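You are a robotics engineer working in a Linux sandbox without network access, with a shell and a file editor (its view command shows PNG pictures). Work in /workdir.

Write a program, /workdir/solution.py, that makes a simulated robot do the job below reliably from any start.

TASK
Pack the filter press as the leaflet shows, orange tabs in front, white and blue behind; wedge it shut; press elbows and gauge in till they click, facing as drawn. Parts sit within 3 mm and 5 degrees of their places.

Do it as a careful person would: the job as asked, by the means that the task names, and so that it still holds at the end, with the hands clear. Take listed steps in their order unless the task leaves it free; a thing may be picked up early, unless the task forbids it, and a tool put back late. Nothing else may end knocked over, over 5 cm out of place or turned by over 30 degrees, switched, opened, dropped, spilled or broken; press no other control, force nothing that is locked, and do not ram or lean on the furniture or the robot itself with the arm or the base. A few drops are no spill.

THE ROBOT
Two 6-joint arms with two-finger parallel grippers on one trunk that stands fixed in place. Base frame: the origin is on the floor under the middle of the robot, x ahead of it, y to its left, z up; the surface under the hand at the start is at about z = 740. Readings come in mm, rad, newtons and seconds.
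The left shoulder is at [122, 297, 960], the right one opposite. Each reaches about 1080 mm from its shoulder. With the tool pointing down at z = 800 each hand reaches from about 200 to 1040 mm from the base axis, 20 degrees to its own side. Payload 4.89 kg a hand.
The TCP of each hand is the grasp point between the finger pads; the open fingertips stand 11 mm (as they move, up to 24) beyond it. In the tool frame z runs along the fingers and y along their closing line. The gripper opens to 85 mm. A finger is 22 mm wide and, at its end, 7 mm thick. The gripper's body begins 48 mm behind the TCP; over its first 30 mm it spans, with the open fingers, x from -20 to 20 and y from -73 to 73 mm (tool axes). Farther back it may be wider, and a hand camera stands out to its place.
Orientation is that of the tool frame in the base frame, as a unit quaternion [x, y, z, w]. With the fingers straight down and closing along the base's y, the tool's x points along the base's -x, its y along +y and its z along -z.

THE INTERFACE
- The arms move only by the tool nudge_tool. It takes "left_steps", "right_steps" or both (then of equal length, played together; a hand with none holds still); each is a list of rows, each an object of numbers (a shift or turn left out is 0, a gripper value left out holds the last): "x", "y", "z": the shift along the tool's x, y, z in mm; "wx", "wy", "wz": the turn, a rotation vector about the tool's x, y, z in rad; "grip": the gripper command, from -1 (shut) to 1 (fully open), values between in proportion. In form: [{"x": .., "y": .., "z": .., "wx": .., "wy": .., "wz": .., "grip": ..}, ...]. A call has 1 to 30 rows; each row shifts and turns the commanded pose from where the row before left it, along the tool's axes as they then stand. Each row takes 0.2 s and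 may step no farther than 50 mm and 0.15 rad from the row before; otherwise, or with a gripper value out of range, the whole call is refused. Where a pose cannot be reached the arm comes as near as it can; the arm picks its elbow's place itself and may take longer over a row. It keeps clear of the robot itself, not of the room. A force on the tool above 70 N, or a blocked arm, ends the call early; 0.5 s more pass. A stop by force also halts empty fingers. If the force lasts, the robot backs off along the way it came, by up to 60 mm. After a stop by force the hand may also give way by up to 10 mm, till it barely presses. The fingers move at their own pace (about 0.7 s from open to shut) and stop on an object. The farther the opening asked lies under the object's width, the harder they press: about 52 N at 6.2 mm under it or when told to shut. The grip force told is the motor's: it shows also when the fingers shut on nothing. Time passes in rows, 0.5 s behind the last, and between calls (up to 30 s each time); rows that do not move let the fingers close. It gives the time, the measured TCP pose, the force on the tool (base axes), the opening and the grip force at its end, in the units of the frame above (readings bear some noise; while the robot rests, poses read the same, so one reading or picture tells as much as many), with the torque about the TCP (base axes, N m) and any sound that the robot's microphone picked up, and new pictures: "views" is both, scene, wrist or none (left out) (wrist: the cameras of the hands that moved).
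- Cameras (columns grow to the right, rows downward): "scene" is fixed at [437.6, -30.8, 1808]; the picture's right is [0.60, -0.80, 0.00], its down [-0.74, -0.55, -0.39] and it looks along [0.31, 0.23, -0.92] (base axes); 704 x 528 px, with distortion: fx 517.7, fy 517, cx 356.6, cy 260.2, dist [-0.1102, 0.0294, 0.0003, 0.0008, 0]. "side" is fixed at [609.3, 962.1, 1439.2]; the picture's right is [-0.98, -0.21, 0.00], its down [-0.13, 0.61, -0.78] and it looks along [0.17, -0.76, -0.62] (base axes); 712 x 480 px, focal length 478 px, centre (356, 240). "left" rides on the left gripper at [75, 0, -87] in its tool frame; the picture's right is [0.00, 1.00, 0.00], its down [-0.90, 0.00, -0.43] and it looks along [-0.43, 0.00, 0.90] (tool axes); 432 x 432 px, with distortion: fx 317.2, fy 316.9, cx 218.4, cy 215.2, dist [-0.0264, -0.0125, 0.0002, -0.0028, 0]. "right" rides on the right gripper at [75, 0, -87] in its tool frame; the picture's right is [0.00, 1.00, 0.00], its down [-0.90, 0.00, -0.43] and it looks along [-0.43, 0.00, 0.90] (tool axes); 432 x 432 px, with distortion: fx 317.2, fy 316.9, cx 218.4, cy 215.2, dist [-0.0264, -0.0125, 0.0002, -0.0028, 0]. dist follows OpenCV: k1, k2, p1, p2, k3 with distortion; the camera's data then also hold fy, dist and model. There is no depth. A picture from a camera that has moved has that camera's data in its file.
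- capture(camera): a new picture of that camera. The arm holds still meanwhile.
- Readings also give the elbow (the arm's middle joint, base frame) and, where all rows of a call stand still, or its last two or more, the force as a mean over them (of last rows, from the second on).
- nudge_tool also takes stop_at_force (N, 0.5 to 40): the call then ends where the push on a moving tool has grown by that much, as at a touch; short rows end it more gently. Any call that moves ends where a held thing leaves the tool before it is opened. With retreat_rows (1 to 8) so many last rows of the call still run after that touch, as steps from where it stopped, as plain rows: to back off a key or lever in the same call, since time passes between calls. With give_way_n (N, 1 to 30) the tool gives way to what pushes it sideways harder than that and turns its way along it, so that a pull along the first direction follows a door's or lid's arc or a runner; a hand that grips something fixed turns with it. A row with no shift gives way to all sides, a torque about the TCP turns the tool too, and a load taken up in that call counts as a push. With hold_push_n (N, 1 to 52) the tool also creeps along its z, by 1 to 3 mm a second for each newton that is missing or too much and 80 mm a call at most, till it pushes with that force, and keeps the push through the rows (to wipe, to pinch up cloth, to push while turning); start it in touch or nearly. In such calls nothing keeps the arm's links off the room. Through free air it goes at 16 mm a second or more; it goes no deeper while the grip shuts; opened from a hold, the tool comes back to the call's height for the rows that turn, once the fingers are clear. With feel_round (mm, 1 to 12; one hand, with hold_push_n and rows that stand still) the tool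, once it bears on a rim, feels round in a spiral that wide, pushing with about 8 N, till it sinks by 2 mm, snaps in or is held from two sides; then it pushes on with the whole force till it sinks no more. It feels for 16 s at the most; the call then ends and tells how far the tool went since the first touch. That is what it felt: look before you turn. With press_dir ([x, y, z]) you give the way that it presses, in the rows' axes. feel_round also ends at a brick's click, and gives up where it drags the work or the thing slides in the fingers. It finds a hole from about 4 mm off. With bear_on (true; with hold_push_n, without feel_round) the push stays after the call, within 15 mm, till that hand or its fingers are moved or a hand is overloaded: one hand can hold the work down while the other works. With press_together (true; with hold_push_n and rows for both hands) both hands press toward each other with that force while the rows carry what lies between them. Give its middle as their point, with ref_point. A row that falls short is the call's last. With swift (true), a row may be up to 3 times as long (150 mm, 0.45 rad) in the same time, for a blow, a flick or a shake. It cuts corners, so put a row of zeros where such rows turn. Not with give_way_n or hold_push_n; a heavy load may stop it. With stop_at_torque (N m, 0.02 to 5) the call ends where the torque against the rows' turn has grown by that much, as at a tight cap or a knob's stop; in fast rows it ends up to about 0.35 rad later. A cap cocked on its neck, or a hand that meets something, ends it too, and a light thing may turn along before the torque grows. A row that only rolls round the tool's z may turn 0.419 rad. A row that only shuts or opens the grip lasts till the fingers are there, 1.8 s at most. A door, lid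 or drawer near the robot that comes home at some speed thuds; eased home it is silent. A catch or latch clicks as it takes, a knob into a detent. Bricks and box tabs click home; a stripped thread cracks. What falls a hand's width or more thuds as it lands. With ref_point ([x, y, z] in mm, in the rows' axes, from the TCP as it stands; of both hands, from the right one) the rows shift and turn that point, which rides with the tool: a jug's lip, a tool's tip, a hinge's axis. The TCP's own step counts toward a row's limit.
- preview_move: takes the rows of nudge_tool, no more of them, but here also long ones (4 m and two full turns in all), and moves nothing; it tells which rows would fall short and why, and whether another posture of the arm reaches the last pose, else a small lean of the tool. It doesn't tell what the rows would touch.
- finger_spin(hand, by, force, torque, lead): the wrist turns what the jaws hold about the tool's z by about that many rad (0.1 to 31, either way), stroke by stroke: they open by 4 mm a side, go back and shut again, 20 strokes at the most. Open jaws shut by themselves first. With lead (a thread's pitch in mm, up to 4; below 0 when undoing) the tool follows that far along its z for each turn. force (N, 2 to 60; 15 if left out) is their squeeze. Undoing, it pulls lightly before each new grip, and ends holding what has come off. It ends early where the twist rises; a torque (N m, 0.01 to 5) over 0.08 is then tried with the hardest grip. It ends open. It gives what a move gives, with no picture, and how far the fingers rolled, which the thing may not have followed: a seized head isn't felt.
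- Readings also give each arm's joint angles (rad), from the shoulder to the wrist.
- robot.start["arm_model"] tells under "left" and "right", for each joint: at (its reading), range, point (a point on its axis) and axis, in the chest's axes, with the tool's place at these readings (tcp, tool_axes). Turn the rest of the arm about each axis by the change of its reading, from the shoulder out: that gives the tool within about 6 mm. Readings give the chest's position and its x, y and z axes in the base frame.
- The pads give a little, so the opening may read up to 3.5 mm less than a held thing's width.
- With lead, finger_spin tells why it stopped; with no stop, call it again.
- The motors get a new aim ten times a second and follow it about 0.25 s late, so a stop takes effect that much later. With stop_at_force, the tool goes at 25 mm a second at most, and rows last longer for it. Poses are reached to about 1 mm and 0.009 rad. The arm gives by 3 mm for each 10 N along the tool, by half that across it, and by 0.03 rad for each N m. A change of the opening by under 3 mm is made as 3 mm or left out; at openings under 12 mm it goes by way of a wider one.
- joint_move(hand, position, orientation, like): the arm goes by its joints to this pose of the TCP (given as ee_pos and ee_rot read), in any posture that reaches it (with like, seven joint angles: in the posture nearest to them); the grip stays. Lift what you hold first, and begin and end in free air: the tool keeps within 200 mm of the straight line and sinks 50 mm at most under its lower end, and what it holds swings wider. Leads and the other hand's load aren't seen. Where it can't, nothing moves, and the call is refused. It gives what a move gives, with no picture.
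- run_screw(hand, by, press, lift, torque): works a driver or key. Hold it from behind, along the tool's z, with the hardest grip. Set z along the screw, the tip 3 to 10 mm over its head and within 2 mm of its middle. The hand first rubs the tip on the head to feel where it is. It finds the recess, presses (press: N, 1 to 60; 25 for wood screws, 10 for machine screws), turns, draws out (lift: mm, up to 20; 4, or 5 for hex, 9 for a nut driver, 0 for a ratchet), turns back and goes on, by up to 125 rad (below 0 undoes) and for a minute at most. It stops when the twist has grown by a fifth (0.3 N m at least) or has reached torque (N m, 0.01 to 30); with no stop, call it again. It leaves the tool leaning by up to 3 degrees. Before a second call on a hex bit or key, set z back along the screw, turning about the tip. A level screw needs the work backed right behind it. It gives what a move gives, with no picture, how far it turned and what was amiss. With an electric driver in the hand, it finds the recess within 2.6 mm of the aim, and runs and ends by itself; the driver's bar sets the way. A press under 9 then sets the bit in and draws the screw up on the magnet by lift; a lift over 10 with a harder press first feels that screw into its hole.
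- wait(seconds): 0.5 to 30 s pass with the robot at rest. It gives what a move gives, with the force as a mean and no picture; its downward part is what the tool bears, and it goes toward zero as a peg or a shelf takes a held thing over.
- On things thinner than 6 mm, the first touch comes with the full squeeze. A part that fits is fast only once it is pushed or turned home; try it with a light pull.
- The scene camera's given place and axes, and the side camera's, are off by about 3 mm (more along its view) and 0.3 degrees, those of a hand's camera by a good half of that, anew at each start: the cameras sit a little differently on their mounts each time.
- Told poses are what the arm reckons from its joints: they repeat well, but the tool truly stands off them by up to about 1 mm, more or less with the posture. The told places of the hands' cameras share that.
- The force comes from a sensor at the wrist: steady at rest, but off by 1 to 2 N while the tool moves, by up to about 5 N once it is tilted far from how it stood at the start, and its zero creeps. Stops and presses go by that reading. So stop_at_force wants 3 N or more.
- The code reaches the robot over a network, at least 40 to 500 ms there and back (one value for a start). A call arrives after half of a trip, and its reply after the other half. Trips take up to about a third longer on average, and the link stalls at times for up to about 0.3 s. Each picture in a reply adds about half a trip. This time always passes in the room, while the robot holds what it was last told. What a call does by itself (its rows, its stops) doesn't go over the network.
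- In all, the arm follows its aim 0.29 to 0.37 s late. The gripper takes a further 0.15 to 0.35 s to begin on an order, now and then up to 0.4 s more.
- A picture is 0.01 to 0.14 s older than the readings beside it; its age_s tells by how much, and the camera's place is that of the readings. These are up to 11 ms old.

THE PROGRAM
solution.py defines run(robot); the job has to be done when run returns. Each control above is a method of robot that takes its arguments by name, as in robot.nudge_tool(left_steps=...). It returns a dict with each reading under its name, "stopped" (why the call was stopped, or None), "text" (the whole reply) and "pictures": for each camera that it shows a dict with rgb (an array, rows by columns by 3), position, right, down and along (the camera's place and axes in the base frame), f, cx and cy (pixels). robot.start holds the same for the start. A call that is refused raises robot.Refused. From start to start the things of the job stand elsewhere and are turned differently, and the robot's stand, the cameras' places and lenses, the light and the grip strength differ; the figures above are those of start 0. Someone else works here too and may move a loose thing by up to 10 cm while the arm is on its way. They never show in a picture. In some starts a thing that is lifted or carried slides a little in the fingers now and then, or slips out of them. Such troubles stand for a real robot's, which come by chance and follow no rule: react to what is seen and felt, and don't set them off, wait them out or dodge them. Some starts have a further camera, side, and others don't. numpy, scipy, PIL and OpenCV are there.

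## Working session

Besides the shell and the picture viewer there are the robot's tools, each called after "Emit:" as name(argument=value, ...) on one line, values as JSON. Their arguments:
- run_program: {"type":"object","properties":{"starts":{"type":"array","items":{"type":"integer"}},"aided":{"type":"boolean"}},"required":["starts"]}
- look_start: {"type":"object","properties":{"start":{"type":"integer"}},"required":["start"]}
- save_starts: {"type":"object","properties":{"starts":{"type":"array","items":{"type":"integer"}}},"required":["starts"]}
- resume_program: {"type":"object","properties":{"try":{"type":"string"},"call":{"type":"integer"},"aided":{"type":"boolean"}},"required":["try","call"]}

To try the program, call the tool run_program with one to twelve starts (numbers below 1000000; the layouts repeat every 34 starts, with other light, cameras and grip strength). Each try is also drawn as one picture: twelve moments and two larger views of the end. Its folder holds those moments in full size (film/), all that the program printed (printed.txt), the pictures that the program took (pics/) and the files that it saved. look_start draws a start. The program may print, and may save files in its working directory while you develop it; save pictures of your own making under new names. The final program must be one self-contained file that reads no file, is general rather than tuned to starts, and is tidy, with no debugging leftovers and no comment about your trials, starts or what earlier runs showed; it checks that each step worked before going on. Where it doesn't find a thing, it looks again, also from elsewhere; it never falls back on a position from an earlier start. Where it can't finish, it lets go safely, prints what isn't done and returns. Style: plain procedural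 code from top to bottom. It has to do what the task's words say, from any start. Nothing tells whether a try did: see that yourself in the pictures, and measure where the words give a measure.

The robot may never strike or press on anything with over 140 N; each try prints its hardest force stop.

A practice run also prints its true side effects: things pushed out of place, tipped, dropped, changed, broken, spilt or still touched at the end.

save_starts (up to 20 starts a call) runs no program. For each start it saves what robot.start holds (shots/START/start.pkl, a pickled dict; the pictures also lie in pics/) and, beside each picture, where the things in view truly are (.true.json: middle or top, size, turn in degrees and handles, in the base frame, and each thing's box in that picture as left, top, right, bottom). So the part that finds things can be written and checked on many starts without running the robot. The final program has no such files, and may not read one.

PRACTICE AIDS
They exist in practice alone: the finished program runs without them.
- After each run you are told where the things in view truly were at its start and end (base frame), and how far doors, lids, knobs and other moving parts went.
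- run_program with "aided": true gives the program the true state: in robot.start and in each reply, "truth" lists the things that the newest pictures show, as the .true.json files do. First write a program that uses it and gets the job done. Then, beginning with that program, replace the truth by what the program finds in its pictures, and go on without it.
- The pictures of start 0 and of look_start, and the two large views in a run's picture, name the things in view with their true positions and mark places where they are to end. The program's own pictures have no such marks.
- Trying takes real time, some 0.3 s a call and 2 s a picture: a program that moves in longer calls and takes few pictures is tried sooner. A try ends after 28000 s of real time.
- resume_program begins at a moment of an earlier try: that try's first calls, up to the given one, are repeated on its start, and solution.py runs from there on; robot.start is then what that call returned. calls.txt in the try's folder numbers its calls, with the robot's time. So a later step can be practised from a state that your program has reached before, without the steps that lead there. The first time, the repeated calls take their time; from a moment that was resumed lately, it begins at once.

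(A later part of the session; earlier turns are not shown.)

```bash
cd /workdir && cat tmp/core.py tmp/old.py tmp/t6.py tmp/exp_pack.py tmp/exp_hand.py; cat tmp/o1.txt tmp/o2.txt
```

```text
import glob,pickle,json,os,time,sys
for _f in sorted(glob.glob('/workdir/src/p[0-9]_*.py')): exec(compile(open(_f).read(),_f,'exec'))
np.set_printoptions(precision=2,suppress=True,linewidth=160)
def start(s): return pickle.load(open(f'/workdir/shots/{s}/start.pkl','rb'))
def tool_of(r,h):
    T=shift(r[h+'_ee_pos']);T[:3,:3]=Rotation.from_quat(r[h+'_ee_rot']).as_matrix();return T
def overlay(view,rgb,group,sc=2,crop=None,text='',rot=True):
    im=np.ascontiguousarray(rgb[...,::-1]);uv=project(view,visible_edges(view,group)[0])
    if crop:
        c=project(view,middle(group[0])[None])[0]
        o=np.clip(c-crop/2,0,np.array(im.shape[1::-1])-crop).astype(int);im=im[o[1]:o[1]+crop,o[0]:o[0]+crop];uv=uv-o
    im=cv2.resize(im,None,fx=sc,fy=sc,interpolation=cv2.INTER_CUBIC)
    for u in uv: cv2.circle(im,tuple(int(a) for a in np.round((u+.5)*sc-.5)),1,(255,0,255),-1)
    if rot and rgb.shape[0]==432: im=np.ascontiguousarray(im[::-1,::-1])
    return cv2.putText(im,text,(4,14),0,.5,(0,255,255),1)
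def montage(ims,n,out='/workdir/tmp/a.png'):
    H=max(i.shape[0] for i in ims);W=max(i.shape[1] for i in ims)
    ims=[np.pad(i,((0,H-i.shape[0]),(0,W-i.shape[1]),(0,0))) for i in ims]
    while len(ims)%n: ims.append(ims[0]*0)
    cv2.imwrite(out,np.vstack([np.hstack(ims[i:i+n]) for i in range(0,len(ims),n)]))
def yaw_of(T): return np.degrees(np.arctan2(T[1,0],T[0,0]))
def truth(s):
    th={}
    for c in ['scene','side','left','right']:
        f=f'/workdir/shots/{s}/pics/000_{c}.true.json'
        if os.path.exists(f):
            for t in json.load(open(f))['things']: th[(t['name'],tuple(t['centre']))]=t
    return list(th.values())
exec(open('/workdir/tmp/core.py').read())
st=start(0);CAL={};GAIN={}
for h in HANDS:
    v=make_view(st['pictures'][h],np.ones(3),slack=.01);v['pose']=inv(tool_of(st,h))@v['pose'];res=[]
    for o in grid(4,2,(X,Y,Z)):
        t=new_thing('pad edges',shift(o));fit([t],[v],(3,3,3,.01,.01,.01),v['pose'],(5,4,3,2,1.5));res.append((edge_share([t],[v]),t['pose']))
    CAL[h]=inv(max(res,key=lambda e:e[0])[1])@v['pose']
def L(run,n):
    x=pickle.load(open(f'/workdir/runs/{run:03d}_start0/{n}.pkl','rb'));p=x['pic'];r=x.get('last',x['r'])
    if 'left_ee_pos' not in r:
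        h='right' if n in('rackR','rackR2') else 'left';T=pointing(p['along'],p['down'],p['position'])@inv(inv(tool_of(st,h))@make_view(st['pictures'][h],np.ones(3))['pose']);w=85
    else:
        h=min(HANDS,key=lambda h:norm(carry(tool_of(r,h),(75,0,-87))-p['position']));T=tool_of(r,h);w=r[h+'_width']
    g=wood_gain(p['rgb']);print(n,h,g)
    v=make_view(p,np.ones(3) if g is None else g,[gripper(T,w)]);v['pose']=v['pose']@inv(inv(tool_of(st,h))@pointing(*[st['pictures'][h][k] for k in('along','down','position')]))@CAL[h];v['rgb']=p['rgb'];return v
PAL=np.array([(85,145,185),(0,120,255),(0,0,255),(255,60,0),(0,130,0),(0,255,255),(150,150,150),(255,255,255),(60,0,60)],float)
def classes(v,sc=1): return cv2.resize(np.ascontiguousarray((v['colours'][...,:9]@PAL).astype(np.uint8)[::-1,::-1]),None,fx=sc,fy=sc)
def at(x,y,yaw,z=TABLE): return shift((x,y,z))@turn(Z,yaw)
exec(open('/workdir/tmp/core.py').read())
class R: pass
def setup(s):
    r=R();r.start=st=start(s);start_up(r);p=st['pictures']['scene'];g=wood_gain(p['rgb'])
    v=make_view(p,g,[gripper(state['tool'][h],85) for h in HANDS],2);state['top']=map_table(v);th=truth(s)
    f=f'/workdir/tmp/w{s}.pkl'
    if not os.path.exists(f):
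        out={}
        S=[x for x in th if 'stand' in x['name']][0];world.append(new_thing('stand',shift((*S['centre'][:2],740))@turn(Z,S['yaw'])))
        for kind in RACKS:
            m=[x for x in th if any(k in x['name'] for k in(('orange','follower') if 'frame' in kind else('plate','wedge')))]
            c=np.array([x['centre'][:2] for x in m]);d=c[np.argmax(c[:,1])]-c[np.argmin(c[:,1])];a=np.degrees(np.arctan2(d[1],d[0]))
            world.append(new_thing(kind,shift((*c.mean(0),740))@turn(Z,a)))
            for x in m:
                k=[k for k in PLATES if k.split()[0] in x['name']][0];world.append(new_thing(k,shift((*x['centre'][:2],740))@turn(Z,x['yaw'])))
        fit(world[:],[v],(10,10,3,.3,.3,.3));d=shift((*S['centre'][:2],740))@turn(Z,S['yaw'])@inv(world[0]['pose']);move_things(world,d);v['pose']=d@v['pose']
        vs=[v]
        for c in('side','left','right'):
            if c in st['pictures']:
                q=st['pictures'][c];g=wood_gain(q['rgb']);vs.append(make_view(q,np.ones(3) if g is None else g,v['hands'],2))
        for kind in('leaflet','bar','red elbow','blue elbow','gauge'):
            t=new_thing(kind);m=[x for x in th if 'elbow' in x['name'] and kind[:3] in x['name']]
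            if m:
                t['pose']=shift((*m[0]['centre'][:2],740))@turn(Z,m[0]['yaw'])@rests(kind)[0];world.append(t);continue
            res=[]
            for w in vs:
                for sp in blots(w,kind):
                    sc=seek(t,[w],sp,BLOTS[kind][3]);res.append((sc+.1*(w is v),t['pose']));t['pose']=None
                if res and max(e[0] for e in res)>.78: break
            if res:
                sc,t['pose']=max(res,key=lambda e:e[0])
                if sc>.65: world.append(t)
                else: print('weak',kind,round(sc,2))
        pickle.dump([(t['kind'],t['pose']) for t in world],open(f,'wb'))
    world[:]=[new_thing(k,p) for k,p in pickle.load(open(f,'rb'))];state['stand']=world[0]
    for t in world:
        if t['kind']=='leaflet': t['doubt']=15
def lean(T): return round(np.degrees(np.arccos(min(1,-T[2,2]))))
if __name__=='__main__':
  for s in map(int,sys.argv[1:]):
    setup(s);out='';t0=time.time();done=[]
    for kind,seat in SEATS:
        goal=state['stand']['pose']@shift(seat);parts=[t for t in world if t['kind']==kind and not any(t is d for d in done)]
        if not parts: out+=f' {kind}:absent';continue
        plan=pick_to_seat(parts,goal)
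        if plan:
            h,part,g=plan;o=f'{h[0]}{lean(part["pose"]@g["pose"])}'
            if not can_seat(h,part,goal,g):
                tk=taking_grasp(g,seating_grasps(OTHER[h],part,goal),2.5);H=meeting_pose(h,part,g,tk[1]);o+=f'w{g["width"]:.0f}c{g["cost"]:.1f}>{lean(goal@tk[1]["pose"])}c{tk[1]["cost"]:.1f}'
        else:
            part=parts[0];pk=any_pick(parts);o='!'+str([len(seating_grasps(h,part,goal)) for h in HANDS])
            if pk:
                o+=f'{pk[0][0]}{lean(part["pose"]@pk[2]["pose"])}w{pk[2]["width"]:.0f}'
                for i,pose in enumerate(itertools.islice(resting_places(pk[0],part,pk[2]),30)):
                    part['pose']=pose
                    if pick_to_seat([part],goal): o+=f'ok{i}';break
                else: o+='FAIL'
            else: o+='NOPICK'
        part['pose']=goal;done.append(part);out+=' '+('| ' if kind=='red elbow' else '')+o
    print(s,out,f'{time.time()-t0:.0f}s',flush=True)
import numpy as np, cv2, pickle
from scipy.spatial.transform import Rotation as Rot
S={}
def init(robot):
    S['robot']=robot; S['r']=robot.start; S['n']=0
    S['cmd']={h:pose(h) for h in ('left','right')}
def pose(h):
    r=S['r']; return np.array(r[h+'_ee_pos'],float),Rot.from_quat(r[h+'_ee_rot']).as_matrix()
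def down(yaw=0,tilt=0):
    return Rot.from_euler('z',yaw,degrees=True).as_matrix()@Rot.from_euler('y',-tilt,degrees=True).as_matrix()@np.diag([-1.,1,-1])
def rows_to(p0,R0,p1,R1,step=40,turn=0.13):
    w=Rot.from_matrix(R0.T@R1).as_rotvec()
    n=int(max(1,np.ceil(np.linalg.norm(p1-p0)/step),np.ceil(np.linalg.norm(w)/turn)))
    rows=[];R=R0
    for i in range(n):
        d=R.T@(p1-p0)/n
        rows.append(dict(x=d[0],y=d[1],z=d[2],wx=w[0]/n,wy=w[1]/n,wz=w[2]/n))
        R=R@Rot.from_rotvec(w/n).as_matrix()
    return [{k:float(v) for k,v in r.items()} for r in rows]
def move(h,p,R=None,grip=None,step=40,turn=0.13,quiet=False,**kw):
    p0,R0=pose(h); p=np.array(p,float); R=R0 if R is None else R
    rows=rows_to(p0,R0,p,R,step,turn)
    if grip is not None: rows[0]['grip']=grip
    for i in range(0,len(rows),30):
        r=S['r']=S['robot'].nudge_tool(**{h+'_steps':rows[i:i+30]},**kw)
        if r['stopped']: break
    S['cmd'][h]=pose(h) if r['stopped'] else (p,R)
    q,Q=pose(h)
    if not quiet: print(h,'t',r['t'],'err',np.round(q-p,1),np.round(np.degrees(Rot.from_matrix(Q@R.T).as_rotvec()),2),'F',r[h+'_ft_force'],'w',r[h+'_width'],r['stopped'],r[h+'_joint angles'])
    return r
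def snap(cam,name):
    r=S['robot'].capture(camera=cam)
    pic=r['pictures'][cam]
    pickle.dump(dict(pic=pic,r={k:v for k,v in r.items() if k!='pictures'},last={k:v for k,v in S['r'].items() if k!='pictures'}),open(name+'.pkl','wb'))
    return pic
CAM=np.array([75,0,-87.]);ALONG=np.array([-0.4316,0,0.902])
def look(h,target,dist,yaw,tilt,name):
    R=down(yaw,tilt)
    p=np.array(target,float)-R@(CAM+ALONG*dist)
    move(h,p,R)
    return snap(h,name)
def frame(p=(0,0,0),yaw=0.):
    T=np.eye(4);T[:3,:3]=Rot.from_euler('z',yaw,degrees=True).as_matrix();T[:3,3]=p;return T
def rigid(R,p=(0,0,0)):
    T=np.eye(4);T[:3,:3]=R;T[:3,3]=p;return T
def zy(z,y,p=(0,0,0)):
    z=np.array(z,float)/np.linalg.norm(z);y=np.array(y,float)/np.linalg.norm(y);return rigid(np.c_[np.cross(y,z),y,z],p)
def mv(h,T,**k): return move(h,T[:3,3],T[:3,:3],**k)
def grip(h,w):
    r=S['r']=S['robot'].nudge_tool(**{h+'_steps':[dict(grip=max(-1,w/42.5-1))]})
    print('grip',h,w,r[h+'_width'],r[h+'_grasp_force'],r[h+'_ft_force'],r['stopped'],r['t']);return r
def turn_to(h,p,yaw):
    R=pose(h)[1];y0=np.degrees(np.arctan2(-R[0,1],R[1,1]))
    if abs(yaw-y0)>120: move(h,(pose(h)[0]+p)/2,down((yaw+y0)/2),quiet=True)
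    return move(h,p,down(yaw))
def extra(r): print([l for l in r['text'].split('\n') if not l.startswith(('left_','right_','chest'))])
def run(robot):
    init(robot)
    ST=frame((650.4,128.8,740),85)
    move('left',[450,520,1011])
    W=[(858.4,0,-91),(856.2,-114,89),(855.4,-152,-91)];B=[(857.7,-38,-91),(857,-76,-91),(854.7,-190,-91)]
    O=[(789,396,-92),(790.2,434,-92),(791.4,472,88),(792.7,510,-92),(794,548,-92)]
    seq=[]
    for i in range(6):
        seq.append(('right',(W if i%2==0 else B)[i//2],20,14,0))
        if i<5: seq.append(('left',O[i],-20,14,0))
    seq+=[('left',(795,586,-92),0,18,3),('right',(854,-228,-91),0,22,3)]
    x=-85;up=np.array([0,0,1.])
    for n,(h,(px,py,yaw),off,th,dx) in enumerate(seq):
        p=(frame((px,py,740),yaw)@[dx,off,123,1])[:3]
        turn_to(h,p+up*85,yaw);grip(h,32)
        if n<2: snap(h,f'p{n}a')
        move(h,p,step=25);grip(h,0)
        if n<2: snap(h,f'p{n}b')
        move(h,p+up*120,step=25)
        q=(ST@[x+th/2+dx+(4 if n<12 else .5),off,123,1])[:3]
        turn_to(h,q+up*120,85)
        if n in(0,1,12): snap(h,f'p{n}c')
        move(h,q+up*(12 if n<12 else 65),step=25)
        if n<12:
            extra(move(h,q+up*0.5,step=4,stop_at_force=8))
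            q=(ST@[x+th/2+dx-1,off,123.5,1])[:3]
            extra(move(h,q,step=1,stop_at_force=6))
        else:
            for z in(45,30,20,12,6,3,0,-3,-6): extra(move(h,q+up*z,step=3,stop_at_force=25))
        if n in(0,1,11,12): snap(h,f'p{n}d')
        grip(h,28);move(h,q+up*120,step=25)
        turn_to(h,np.array([550,450 if h=='left' else -300,1000]),0)
        x+=th
import numpy as np, cv2, pickle
from scipy.spatial.transform import Rotation as Rot
S={}
def init(robot):
    S['robot']=robot; S['r']=robot.start; S['n']=0
    S['cmd']={h:pose(h) for h in ('left','right')}
def pose(h):
    r=S['r']; return np.array(r[h+'_ee_pos'],float),Rot.from_quat(r[h+'_ee_rot']).as_matrix()
def down(yaw=0,tilt=0):
    return Rot.from_euler('z',yaw,degrees=True).as_matrix()@Rot.from_euler('y',-tilt,degrees=True).as_matrix()@np.diag([-1.,1,-1])
def rows_to(p0,R0,p1,R1,step=40,turn=0.13):
    w=Rot.from_matrix(R0.T@R1).as_rotvec()
    n=int(max(1,np.ceil(np.linalg.norm(p1-p0)/step),np.ceil(np.linalg.norm(w)/turn)))
    rows=[];R=R0
    for i in range(n):
        d=R.T@(p1-p0)/n
        rows.append(dict(x=d[0],y=d[1],z=d[2],wx=w[0]/n,wy=w[1]/n,wz=w[2]/n))
        R=R@Rot.from_rotvec(w/n).as_matrix()
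    return [{k:float(v) for k,v in r.items()} for r in rows]
def move(h,p,R=None,grip=None,step=40,turn=0.13,quiet=False,**kw):
    p0,R0=pose(h); p=np.array(p,float); R=R0 if R is None else R
    rows=rows_to(p0,R0,p,R,step,turn)
    if grip is not None: rows[0]['grip']=grip
    for i in range(0,len(rows),30):
        r=S['r']=S['robot'].nudge_tool(**{h+'_steps':rows[i:i+30]},**kw)
        if r['stopped']: break
    S['cmd'][h]=pose(h) if r['stopped'] else (p,R)
    q,Q=pose(h)
    if not quiet: print(h,'t',r['t'],'err',np.round(q-p,1),np.round(np.degrees(Rot.from_matrix(Q@R.T).as_rotvec()),2),'F',r[h+'_ft_force'],'w',r[h+'_width'],r['stopped'],r[h+'_joint angles'])
    return r
def snap(cam,name):
    r=S['robot'].capture(camera=cam)
    pic=r['pictures'][cam]
    pickle.dump(dict(pic=pic,r={k:v for k,v in r.items() if k!='pictures'},last={k:v for k,v in S['r'].items() if k!='pictures'}),open(name+'.pkl','wb'))
    return pic
CAM=np.array([75,0,-87.]);ALONG=np.array([-0.4316,0,0.902])
def look(h,target,dist,yaw,tilt,name):
    R=down(yaw,tilt)
    p=np.array(target,float)-R@(CAM+ALONG*dist)
    move(h,p,R)
    return snap(h,name)
def frame(p=(0,0,0),yaw=0.):
    T=np.eye(4);T[:3,:3]=Rot.from_euler('z',yaw,degrees=True).as_matrix();T[:3,3]=p;return T
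def rigid(R,p=(0,0,0)):
    T=np.eye(4);T[:3,:3]=R;T[:3,3]=p;return T
def zy(z,y,p=(0,0,0)):
    z=np.array(z,float)/np.linalg.norm(z);y=np.array(y,float)/np.linalg.norm(y);return rigid(np.c_[np.cross(y,z),y,z],p)
def mv(h,T,**k): return move(h,T[:3,3],T[:3,:3],**k)
def grip(h,w):
    r=S['r']=S['robot'].nudge_tool(**{h+'_steps':[dict(grip=max(-1,w/42.5-1))]})
    print('grip',h,w,r[h+'_width'],r[h+'_grasp_force'],r[h+'_ft_force'],r['stopped'],r['t']);return r
def turn_to(h,p,yaw):
    R=pose(h)[1];y0=np.degrees(np.arctan2(-R[0,1],R[1,1]))
    if abs(yaw-y0)>120: move(h,(pose(h)[0]+p)/2,down((yaw+y0)/2),quiet=True)
    return move(h,p,down(yaw))
def extra(r): print([l for l in r['text'].split('\n') if not l.startswith(('left_','right_','chest'))])
def run(robot):
    init(robot);up=np.array([0,0,1.]);inv=np.linalg.inv
    ST=frame((650.4,128.8,740),85)
    rx=lambda a:rigid(Rot.from_euler('x',a,degrees=True).as_matrix())
    move('right',[500,-350,1050],down(0),grip=1)
    for name,X,GP,GI,wp,wi,sock,zt in[
        ('blue',frame((652.2,560.5,748.4),77)@rx(90),zy((0,-1,0),(-1,0,0),(0,24-6.4,-2)),zy((0,0,-1),(0,1,0),(0,0,13+24)),30,30,(-137,26,71),0),
        ('gauge',frame((581.1,377.1,748.7),-11)@rx(90)@frame((0,0,-35)),zy((0,-1,0),(-1,0,0),(0,21.5-6.5,35)),zy((0,0,-1),(0,1,0),(0,0,36+24)),58,30,(-97,0,106),0)]:
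        T=X@GP;print(T.round(2))
        h='left'
        mv(h,frame((0,0,170))@T,grip=wp/42.5-1);mv(h,frame((0,0,60))@T);snap(h,name+'0')
        mv(h,T,step=12,stop_at_force=10);grip(h,0);snap(h,name+'1')
        mv(h,frame((0,0,200))@T)
        H=zy((0,-1,1),(0,1,1),(520,0,1000))
        mv(h,H@GP)
        r=mv('right',H@frame((0,0,90))@GI,grip=wi/42.5-1);snap('right',name+'2');snap('left',name+'3')
        extra(mv('right',H@frame((0,0,25))@GI,step=15))
        extra(mv('right',H@GI,step=4,stop_at_force=8));snap('right',name+'4');snap('left',name+'5');snap('scene',name+'6');snap('side',name+'7')
        r=grip('right',0);print(r['left_ft_force'],r['left_torque'],r['right_torque']);grip('left',wp)
        mv('left',H@frame((0,60,0))@GP,step=15,grip=None);grip('left',85);snap('right',name+'8');snap('left',name+'9')
        move('left',[500,450,1050],down(0))
        G=ST@frame(sock)@GI
        mv('right',frame((0,0,150))@G);mv('right',frame((0,0,20))@G,step=25);snap('right',name+'a')
        for z in(10,7,4,2,0,-3,-6,-9,-12):
            r=mv('right',frame((0,0,z))@G,step=1.5,stop_at_force=30);extra(r)
        snap('right',name+'b');grip('right',34);mv('right',frame((0,0,60))@G,step=20);snap('right',name+'c');mv('right',frame((0,0,150))@G)
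        move('right',[500,-350,1050],down(0),grip=1)
0  r0 l0 r0 l0 r10 l0 r10 l0 l30 l0 l30 l0 r10 | l0w17c0.4>0c0.0 l0w17c0.4>0c0.0 l8w17c0.5>0c0.0 8s
1  r0 l0 r0 l0 r0 l0 r0 l0 r0 l10 r0 l10 r0 | l0w17c0.4>0c0.0 l15w17c0.7>0c0.0 r0w17c0.0>0c0.0 6s
2  r10 l0 r10 l0 r10 l0 r10 l0 r0 l0 r0 l0 r0 | l0w17c0.4>15c0.0 l0w17c0.4>30c0.0 r0w17c0.0>0c0.0 7s
3  r0 l0 r0 l0 r0 l0 r0 l0 r0 l0 r0 l0 r0 | l0w17c0.4>0c0.0 l15w17c0.7>0c0.0 l0w17c0.0>0c0.0 6s
4  r0 l0 r0 l0 r0 l0 r0 l0 r0 l0 r0 l10 r0 | l0w17c0.4>0c0.0 l0w17c0.4>0c0.0 r0w17c0.0>0c0.0 6s
5  r0 l0 r0 l0 r0 l0 r0 l0 r0 l0 r0 l0 r0 | l0w17c0.4>0c0.0 l0w17c0.4>0c0.0 l0w17c0.0>0c0.0 6s
6  l0 l0 l0 l0 r0 l0 l0 l0 r0 l0 r0 l0 r0 | r0w17c0.4>0c0.0 r0w17c0.4>0c0.0 l0w17c0.0>0c0.0 6s
7  l10 l0 l20 l0 l20 l0 r20 l0 r20 l0 r10 l0 r10 | l0w17c0.4>30c0.0 r17w17c1.8>0c1.0 r0w17c0.0>0c0.0 9s
8  r0 l0 r0 l0 r0 l0 r0 l0 r0 l0 r0 l0 r0 | r0w17c0.4>0c0.0 l0w17c0.4>0c0.0 l0w17c0.0>0c0.0 7s
9  l20 l0 r10 l0 r10 l0 r10 l0 r10 l0 r0 l0 r0 | l0w17c0.4>15c0.0 r0w17c0.4>0c0.0 l1w17c0.0>15c0.0 9s
10  r10 l0 r10 l0 r0 l0 r0 l0 r0 l0 r0 l10 r0 | l0w17c0.4>15c0.0 r19w17c1.3>0c1.0 l0w17c0.0>15c0.0 7s
11  r10 r20 r0 l20 r0 l10 r0 l10 r0 l10 r0 l10 r0 | l0w17c0.4>15c0.0 l0w17c0.4>15c0.0 l15w17c0.2>15c0.0 9s
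12  r0 l0 r0 l0 r0 l0 r0 l0 r0 l0 r0 l0 r0 | l0w17c0.4>0c0.0 l0w17c0.4>0c0.0 l0w43c1.0>15c0.0 7s
13  r0 l0 r0 l0 r0 l0 r0 l0 r0 l0 r0 l0 r0 | ![24, 24]l30w17ok0 l0w17c0.4>0c0.0 l0w17c0.0>0c0.0 11s
14  r0 l10 r0 l10 r0 l10 r0 l10 r0 l20 r0 l20 r10 | l0w17c0.4>0c0.0 l0w17c0.4>0c0.0 l0w17c0.0>0c0.0 9s
15  l30 l10 r30 l10 r30 l10 r20 l10 r20 l20 r10 ![0, 24]l0w18FAIL r0 | r0w17c0.4>0c0.0 r0w17c0.4>0c0.0 r0w17c0.0>0c0.0 23s
16  r0 l0 r0 l0 r0 l0 r0 l0 r0 l0 r0 l0 r10 | l0w17c0.4>0c0.0 l0w17c0.4>0c0.0 l0w17c0.0>0c0.0 7s
17  r0 r0 r0 r0 r0 r0 r0 r0 r0 r0 r0 r10 r0 | l15w17c0.7>0c0.0 l0w17c0.4>0c0.0 l0w17c0.0>0c0.0 7s
18  l0 l0 r10 l0 r0 l0 r0 l0 r0 l0 r0 l0 r0 | l0w17c0.4>30c0.0 l0w17c0.4>15c0.0 ![24, 20]l45w43ok0 7s
19  l10 l0 r10 l0 r10 l0 r10 l0 r0 l0 r0 l0 r0 | l9w17c0.9>15c0.0 l0w17c0.4>30c0.0 r15w17c0.2>0c0.0 7s
20  r0 l0 r0 l0 r0 l0 r0 l0 r0 l0 r0 l0 r0 | l0w17c0.4>0c0.0 l0w17c0.4>0c0.0 l0w17c0.0>0c0.0 6s
21  r0 l0 r0 l0 r0 l0 r0 l0 r0 l0 r0 l0 r0 | r15w17c0.7>0c0.0 r0w17c0.4>0c0.0 l0w43c1.4>0c0.0 6s
22  r20 l0 r10 l0 r10 l0 r10 l0 r0 l0 r0 l0 r0 | l0w17c0.4>15c0.0 r0w17c0.4>0c0.0 r0w17c0.0>0c0.0 8s
23  r10 l0 r10 l0 r10 l0 r10 l0 r0 l0 r0 l0 r0 | l0w17c0.4>15c0.0 r0w17c0.4>0c0.0 r0w17c0.0>0c0.0 7s
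24  r0 l0 r0 l0 r0 l0 r0 l0 r0 l0 r0 l0 r0 | l0w17c0.4>0c0.0 r0w17c0.4>0c0.0 l0w17c0.0>0c0.0 6s
25  r0 l0 r0 l0 r0 l0 r0 l0 r0 l0 r0 l0 r0 | l0w17c0.4>0c0.0 r0w17c0.4>0c0.0 l0w17c0.0>0c0.0 6s
26  r0 l0 r0 l0 r0 l0 r0 l0 r0 l10 r0 l0 r0 | l0w17c0.0>0c1.0 l0w17c0.0>0c1.0 r0w17c0.0>0c0.0 5s
weak gauge 0.6
27  r20 l10 r10 l0 r10 l0 r10 l0 r0 l0 r0 l0 r0 | l0w17c0.4>30c0.0 l0w17c0.4>30c0.0 gauge:absent 6s
28  r0 l0 r0 l0 r0 l0 r0 l0 r0 l0 r0 l0 r0 | l0w17c0.4>0c0.0 l0w17c0.4>15c0.0 l0w17c0.0>0c0.0 6s
29  r0 l0 r0 l0 r0 l0 r0 l0 r0 l0 r0 l0 r0 | l0w17c0.4>0c0.0 l0w17c0.4>0c0.0 l0w17c0.0>0c0.0 7s
30  l30 l0 r30 l0 r30 l0 r20 l0 r20 l0 r10 l0 r10 | r9w17c0.9>0c0.0 ![24, 0]l0w17ok0 r0w17c0.0>0c0.0 16s
31  l10 l0 r10 l0 r10 l0 r10 l0 r0 l0 r0 l0 r0 | r30w17c0.9>0c0.0 l0w17c0.4>30c0.0 r0w17c0.0>0c0.0 7s
32  l10 l0 r10 l0 r10 l0 r10 l0 r0 l0 r0 l0 r0 | l0w17c0.4>15c0.0 l12w17c1.3>30c0.0 ![24, 24]NOPICK 7s
33  r10 l0 r10 l0 r10 l0 r0 l0 r0 l0 r0 l0 r0 | l0w17c0.4>15c0.0 l0w17c0.4>15c0.0 r0w17c0.0>0c0.0 8s
```

View /workdir/start0/pics/000_scene.png

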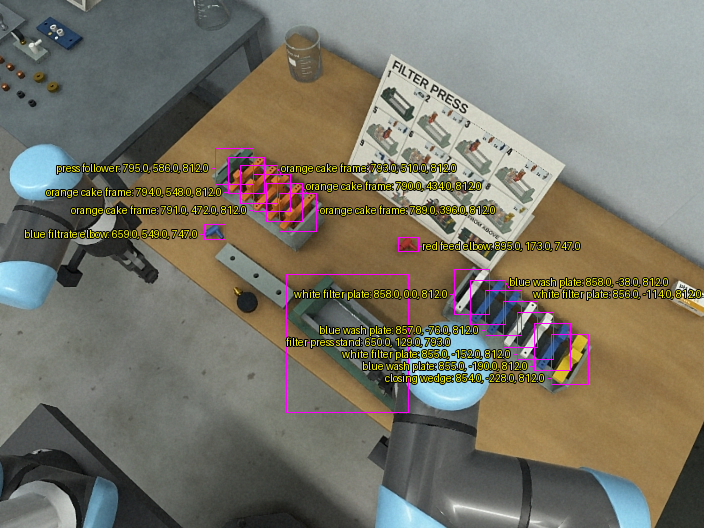

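```bash
cd /workdir && df -h . | tail -1 && head -30 runs/007_start0/calls.txt | cut -c1-200 && ls runs/007_start0 runs/007_start0/pics | head -50 && grep -n "snap\|stopped\|changed" runs/007_start0/printed.txt runs/006_start0/printed.txt | head -20 | cut -c1-330
```

```text
/dev/vda        252G  1.7G   80G   3% /
1 1.3 s nudge_tool
2 3.1 s nudge_tool
3 6.8 s nudge_tool
4 7.0 s capture
5 10.7 s nudge_tool
6 10.9 s capture
7 12.6 s nudge_tool
8 12.8 s capture
9 14.8 s nudge_tool
10 15.1 s capture
11 16.9 s nudge_tool
12 17.1 s capture
13 18.9 s nudge_tool
14 19.2 s capture
15 20.8 s nudge_tool
16 21.0 s capture
17 24.6 s nudge_tool
18 26.2 s nudge_tool
19 26.4 s capture
20 30.4 s nudge_tool
21 34.6 s nudge_tool
22 37.0 s nudge_tool
23 37.2 s capture
24 37.5 s capture
25 37.9 s preview_move
runs/007_start0:
calls.txt
film
film.png
k0.pkl
k1.pkl
k2.pkl
k3.pkl
k4.pkl
k5.pkl
k6.pkl
k7.pkl
park.pkl
park2.pkl
pics
printed.txt
solution.py

runs/007_start0/pics:
000_left.json
000_left.png
000_right.json
000_right.png
000_scene.json
000_scene.png
000_side.json
000_side.png
005_left.json
005_left.png
007_left.json
007_left.png
010_left.json
010_left.png
012_left.json
012_left.png
014_left.json
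014_left.png
017_left.json
017_left.png
019_left.json
019_left.png
023_left.json
023_left.png
029_scene.json
029_scene.png
030_side.json
030_side.png
runs/006_start0/printed.txt:33:right t 57.8 err [ 0.4 -0.4 -4.9] [-0.01 -0.16 -0.19] F [2.6, -0.7, 0.8] w 16.3 stopped in row 7 (right hand): the force on the tool changed by as much as was asked; the commanded pose now lies on the row's line, as far along as the tool got [0.449, 0.632, 0.0, 1.527, 2.162, 1.573, -1.031]
runs/006_start0/printed.txt:34:['t: 57.8', "right joints allow a turn about the tool's z of: [4.014, -1.92]", 'heard: snap', "stopped in row 7 (right hand): the force on the tool changed by as much as was asked; the commanded pose now lies on the row's line, as far along as the tool got"]
runs/006_start0/printed.txt:53:left t 81.7 err [ 1.1  0.2 11.1] [ 0.03 -0.57 -0.03] F [-0.8, -0.1, 2.7] w 58.0 stopped in row 5 (left hand): the force on the tool changed by as much as was asked; the commanded pose now lies on the row's line, as far along as the tool got [-0.178, 0.454, 0.0, 2.1, 2.564, 1.569, 1.201]
runs/006_start0/printed.txt:55:left t 85.6 err [  0.3   0.8 -96.3] [-0.25 -0.06 -0.12] F [0.2, -0.3, 0.3] w 0.0 stopped in row 3 (left hand): the held thing left the tool; the commanded pose is now the measured one [-0.18, 0.269, 0.0, 2.03, 2.297, 1.567, 1.197]
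runs/006_start0/printed.txt:60:right t 96.1 err [ 0.7 -4.3  4.4] [ 0.18  0.26 -0.02] F [0.8, 1.4, -1.7] w 30.4 stopped in row 7 (right hand): the force on the tool changed by as much as was asked (hand on the other arm); the commanded pose now lies on the row's line, as far along as the tool got [0.141, 0.089, 0.0, 1.958, 2.187,
runs/006_start0/printed.txt:61:['t: 96.1', "right joints allow a turn about the tool's z of: [2.793, -3.142]", "stopped in row 7 (right hand): the force on the tool changed by as much as was asked (hand on the other arm); the commanded pose now lies on the row's line, as far along as the tool got"]
```

```bash
cd /workdir && cat runs/006_start0/printed.txt | cut -c1-210 | sed -n 14,60p
```

```text
['t: 26.0', "right joints allow a turn about the tool's z of: [2.793, -3.142]"]
right t 28.3 err [-0.4  0.1 -0.1] [ 0.18 -0.03  0.36] F [0.4, 2.5, -2.3] w 29.5 None [0.183, 0.14, 0.0, 1.972, 2.286, 0.798, 0.25]
['t: 28.3', "right joints allow a turn about the tool's z of: [2.793, -3.316]"]
grip right 0 16.8 51.7 [-1.0, -1.6, -2.1] None 31.4
[2.3, 6.1, 2.6] [-0.32, 0.21, -0.15] [-0.18, -0.07, 0.07]
grip left 30 30.4 0.0 [1.1, 2.0, 0.6] None 33.8
left t 35.6 err [-0.1 -2.  -2.1] [-0.    0.29  0.06] F [1.0, 1.9, -0.1] w 30.4 None [0.129, 0.072, 0.0, 1.958, 2.157, 0.792, 1.754]
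grip left 85 85.2 0.0 [1.0, 2.1, -0.2] None 37.5
left t 41.9 err [-0.2  0.5 -0.2] [-0.34  0.11  0.11] F [-0.3, 0.0, 0.2] w 85.2 None [-0.38, -0.145, 0.0, 1.943, 1.794, 1.566, -0.379]
right t 45.5 err [-0.1 -0.7 -0.2] [-0.01 -0.16 -0.11] F [-0.1, -0.2, -0.1] w 16.8 None [0.449, 0.482, 0.0, 1.34, 1.824, 1.574, -1.033]
right t 47.6 err [-0.4  0.2  0.1] [-0.08 -0.08 -0.11] F [-0.1, -0.1, -0.3] w 16.8 None [0.45, 0.602, 0.0, 1.504, 2.107, 1.573, -1.031]
right t 50.3 err [0.1 0.7 0.7] [ 0.33  0.15 -0.11] F [0.0, 0.3, 1.1] w 16.8 None [0.447, 0.614, 0.0, 1.511, 2.124, 1.564, -1.035]
['t: 50.3', "right joints allow a turn about the tool's z of: [4.014, -1.92]"]
right t 51.8 err [ 0.6 -0.4  2.5] [-0.08 -0.08  0.38] F [-1.7, -0.7, 6.6] w 16.8 None [0.449, 0.616, 0.0, 1.513, 2.128, 1.573, -1.044]
['t: 51.8', "right joints allow a turn about the tool's z of: [4.014, -1.92]"]
right t 53.5 err [ 0.5 -0.4  5.4] [-0.17 -0.15 -0.11] F [-2.2, -3.7, 17.5] w 16.8 None [0.449, 0.616, 0.0, 1.513, 2.131, 1.576, -1.033]
['t: 53.5', "right joints allow a turn about the tool's z of: [4.014, -1.92]"]
right t 55.5 err [ 0.4 -0.1  7.1] [-0.09 -0.24 -0.11] F [-2.4, -6.3, 31.4] w 16.8 None [0.45, 0.616, 0.0, 1.515, 2.135, 1.576, -1.031]
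['t: 55.5', "right joints allow a turn about the tool's z of: [4.014, -1.92]"]
right t 57.8 err [ 0.4 -0.4 -4.9] [-0.01 -0.16 -0.19] F [2.6, -0.7, 0.8] w 16.3 stopped in row 7 (right hand): the force on the tool changed by as much as was asked; the commanded pose now lies on the row's lin
['t: 57.8', "right joints allow a turn about the tool's z of: [4.014, -1.92]", 'heard: snap', "stopped in row 7 (right hand): the force on the tool changed by as much as was asked; the commanded pose now lies o
right t 59.1 err [ 0.6 -0.4 -2. ] [-0.07  0.25 -0.11] F [4.5, -2.6, 0.0] w 16.3 None [0.447, 0.635, 0.0, 1.52, 2.15, 1.569, -1.035]
['t: 59.1', "right joints allow a turn about the tool's z of: [4.014, -1.92]"]
right t 60.2 err [ 0.6 -0.4  0.9] [-0.15  0.33 -0.11] F [8.4, -2.3, 0.0] w 16.3 None [0.447, 0.635, 0.0, 1.52, 2.149, 1.571, -1.035]
['t: 60.2', "right joints allow a turn about the tool's z of: [4.014, -1.92]"]
right t 61.8 err [ 0.5 -0.5  3.9] [0.01 0.16 0.06] F [8.4, -5.4, 5.3] w 16.3 None [0.447, 0.634, 0.0, 1.525, 2.157, 1.571, -1.038]
['t: 61.8', "right joints allow a turn about the tool's z of: [4.014, -1.92]"]
right t 63.7 err [ 0.4 -0.5  6.9] [ 0.08 -0.08  0.22] F [5.2, -7.4, 20.2] w 16.3 None [0.447, 0.634, 0.0, 1.527, 2.162, 1.571, -1.038]
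['t: 63.7', "right joints allow a turn about the tool's z of: [4.014, -1.92]"]
grip right 34 34.0 0.0 [0.5, 0.6, 0.1] None 66.4
right t 68.2 err [-3.2  2.6 -9.2] [0.49 0.14 0.54] F [0.1, 0.4, -0.6] w 34.0 None [0.452, 0.564, 0.0, 1.48, 2.046, 1.562, -1.04]
right t 70.0 err [-0.8 -0.2 -0.2] [-0.01 -0.16  0.06] F [0.3, 0.9, -0.1] w 34.0 None [0.449, 0.482, 0.0, 1.34, 1.824, 1.571, -1.035]
right t 73.3 err [-1.1  1.1  1. ] [-0.11  0.23 -0.46] F [-0.3, 0.0, -0.3] w 84.8 None [-0.145, -0.134, 0.0, 1.932, 1.794, 1.574, -0.138]
[[-1.900e-01 -9.800e-01 -0.000e+00  5.811e+02]
 [-9.800e-01  1.900e-01 -0.000e+00  3.771e+02]
 [ 0.000e+00  0.000e+00 -1.000e+00  7.637e+02]
 [ 0.000e+00  0.000e+00  0.000e+00  1.000e+00]]
left t 76.5 err [ 0.5  0.1 -0.3] [0.02 0.16 0.13] F [-0.2, 0.2, 0.7] w 58.0 None [-0.176, 0.169, 0.0, 1.946, 2.112, 1.573, 1.204]
left t 78.0 err [-0.6 -0.2 -0.2] [-0.09 -0.07 -0.03] F [0.0, -0.1, 0.3] w 58.0 None [-0.178, 0.347, 0.0, 2.07, 2.421, 1.569, 1.201]
left t 81.7 err [ 1.1  0.2 11.1] [ 0.03 -0.57 -0.03] F [-0.8, -0.1, 2.7] w 58.0 stopped in row 5 (left hand): the force on the tool changed by as much as was asked; the commanded pose now lies on the row's line
grip left 0 0.0 41.3 [-3.6, -0.5, 15.5] None 83.8
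left t 85.6 err [  0.3   0.8 -96.3] [-0.25 -0.06 -0.12] F [0.2, -0.3, 0.3] w 0.0 stopped in row 3 (left hand): the held thing left the tool; the commanded pose is now the measured one [-0.18, 0.269, 0.0, 2.03, 
left t 88.7 err [-0.1  0.   0.1] [ 0.18 -0.17 -0.19] F [1.0, 2.3, 0.3] w 0.0 None [0.264, 0.182, 0.0, 1.913, 2.349, 0.82, 1.932]
right t 91.0 err [ 0.1 -0.   0.8] [-0.08 -0.04  0.11] F [0.7, 2.5, -2.5] w 30.4 None [0.019, -0.033, 0.0, 1.883, 1.869, 0.787, 0.024]
right t 93.7 err [-0.2 -0.1 -0.2] [ 0.18 -0.04  0.11] F [0.1, 2.1, -2.1] w 30.4 None [0.115, 0.056, 0.0, 1.95, 2.121, 0.789, 0.161]
['t: 93.7', "right joints allow a turn about the tool's z of: [2.793, -3.142]"]
right t 96.1 err [ 0.7 -4.3  4.4] [ 0.18  0.26 -0.02] F [0.8, 1.4, -1.7] w 30.4 stopped in row 7 (right hand): the force on the tool changed by as much as was asked (hand on the other arm); the commanded pose n
```

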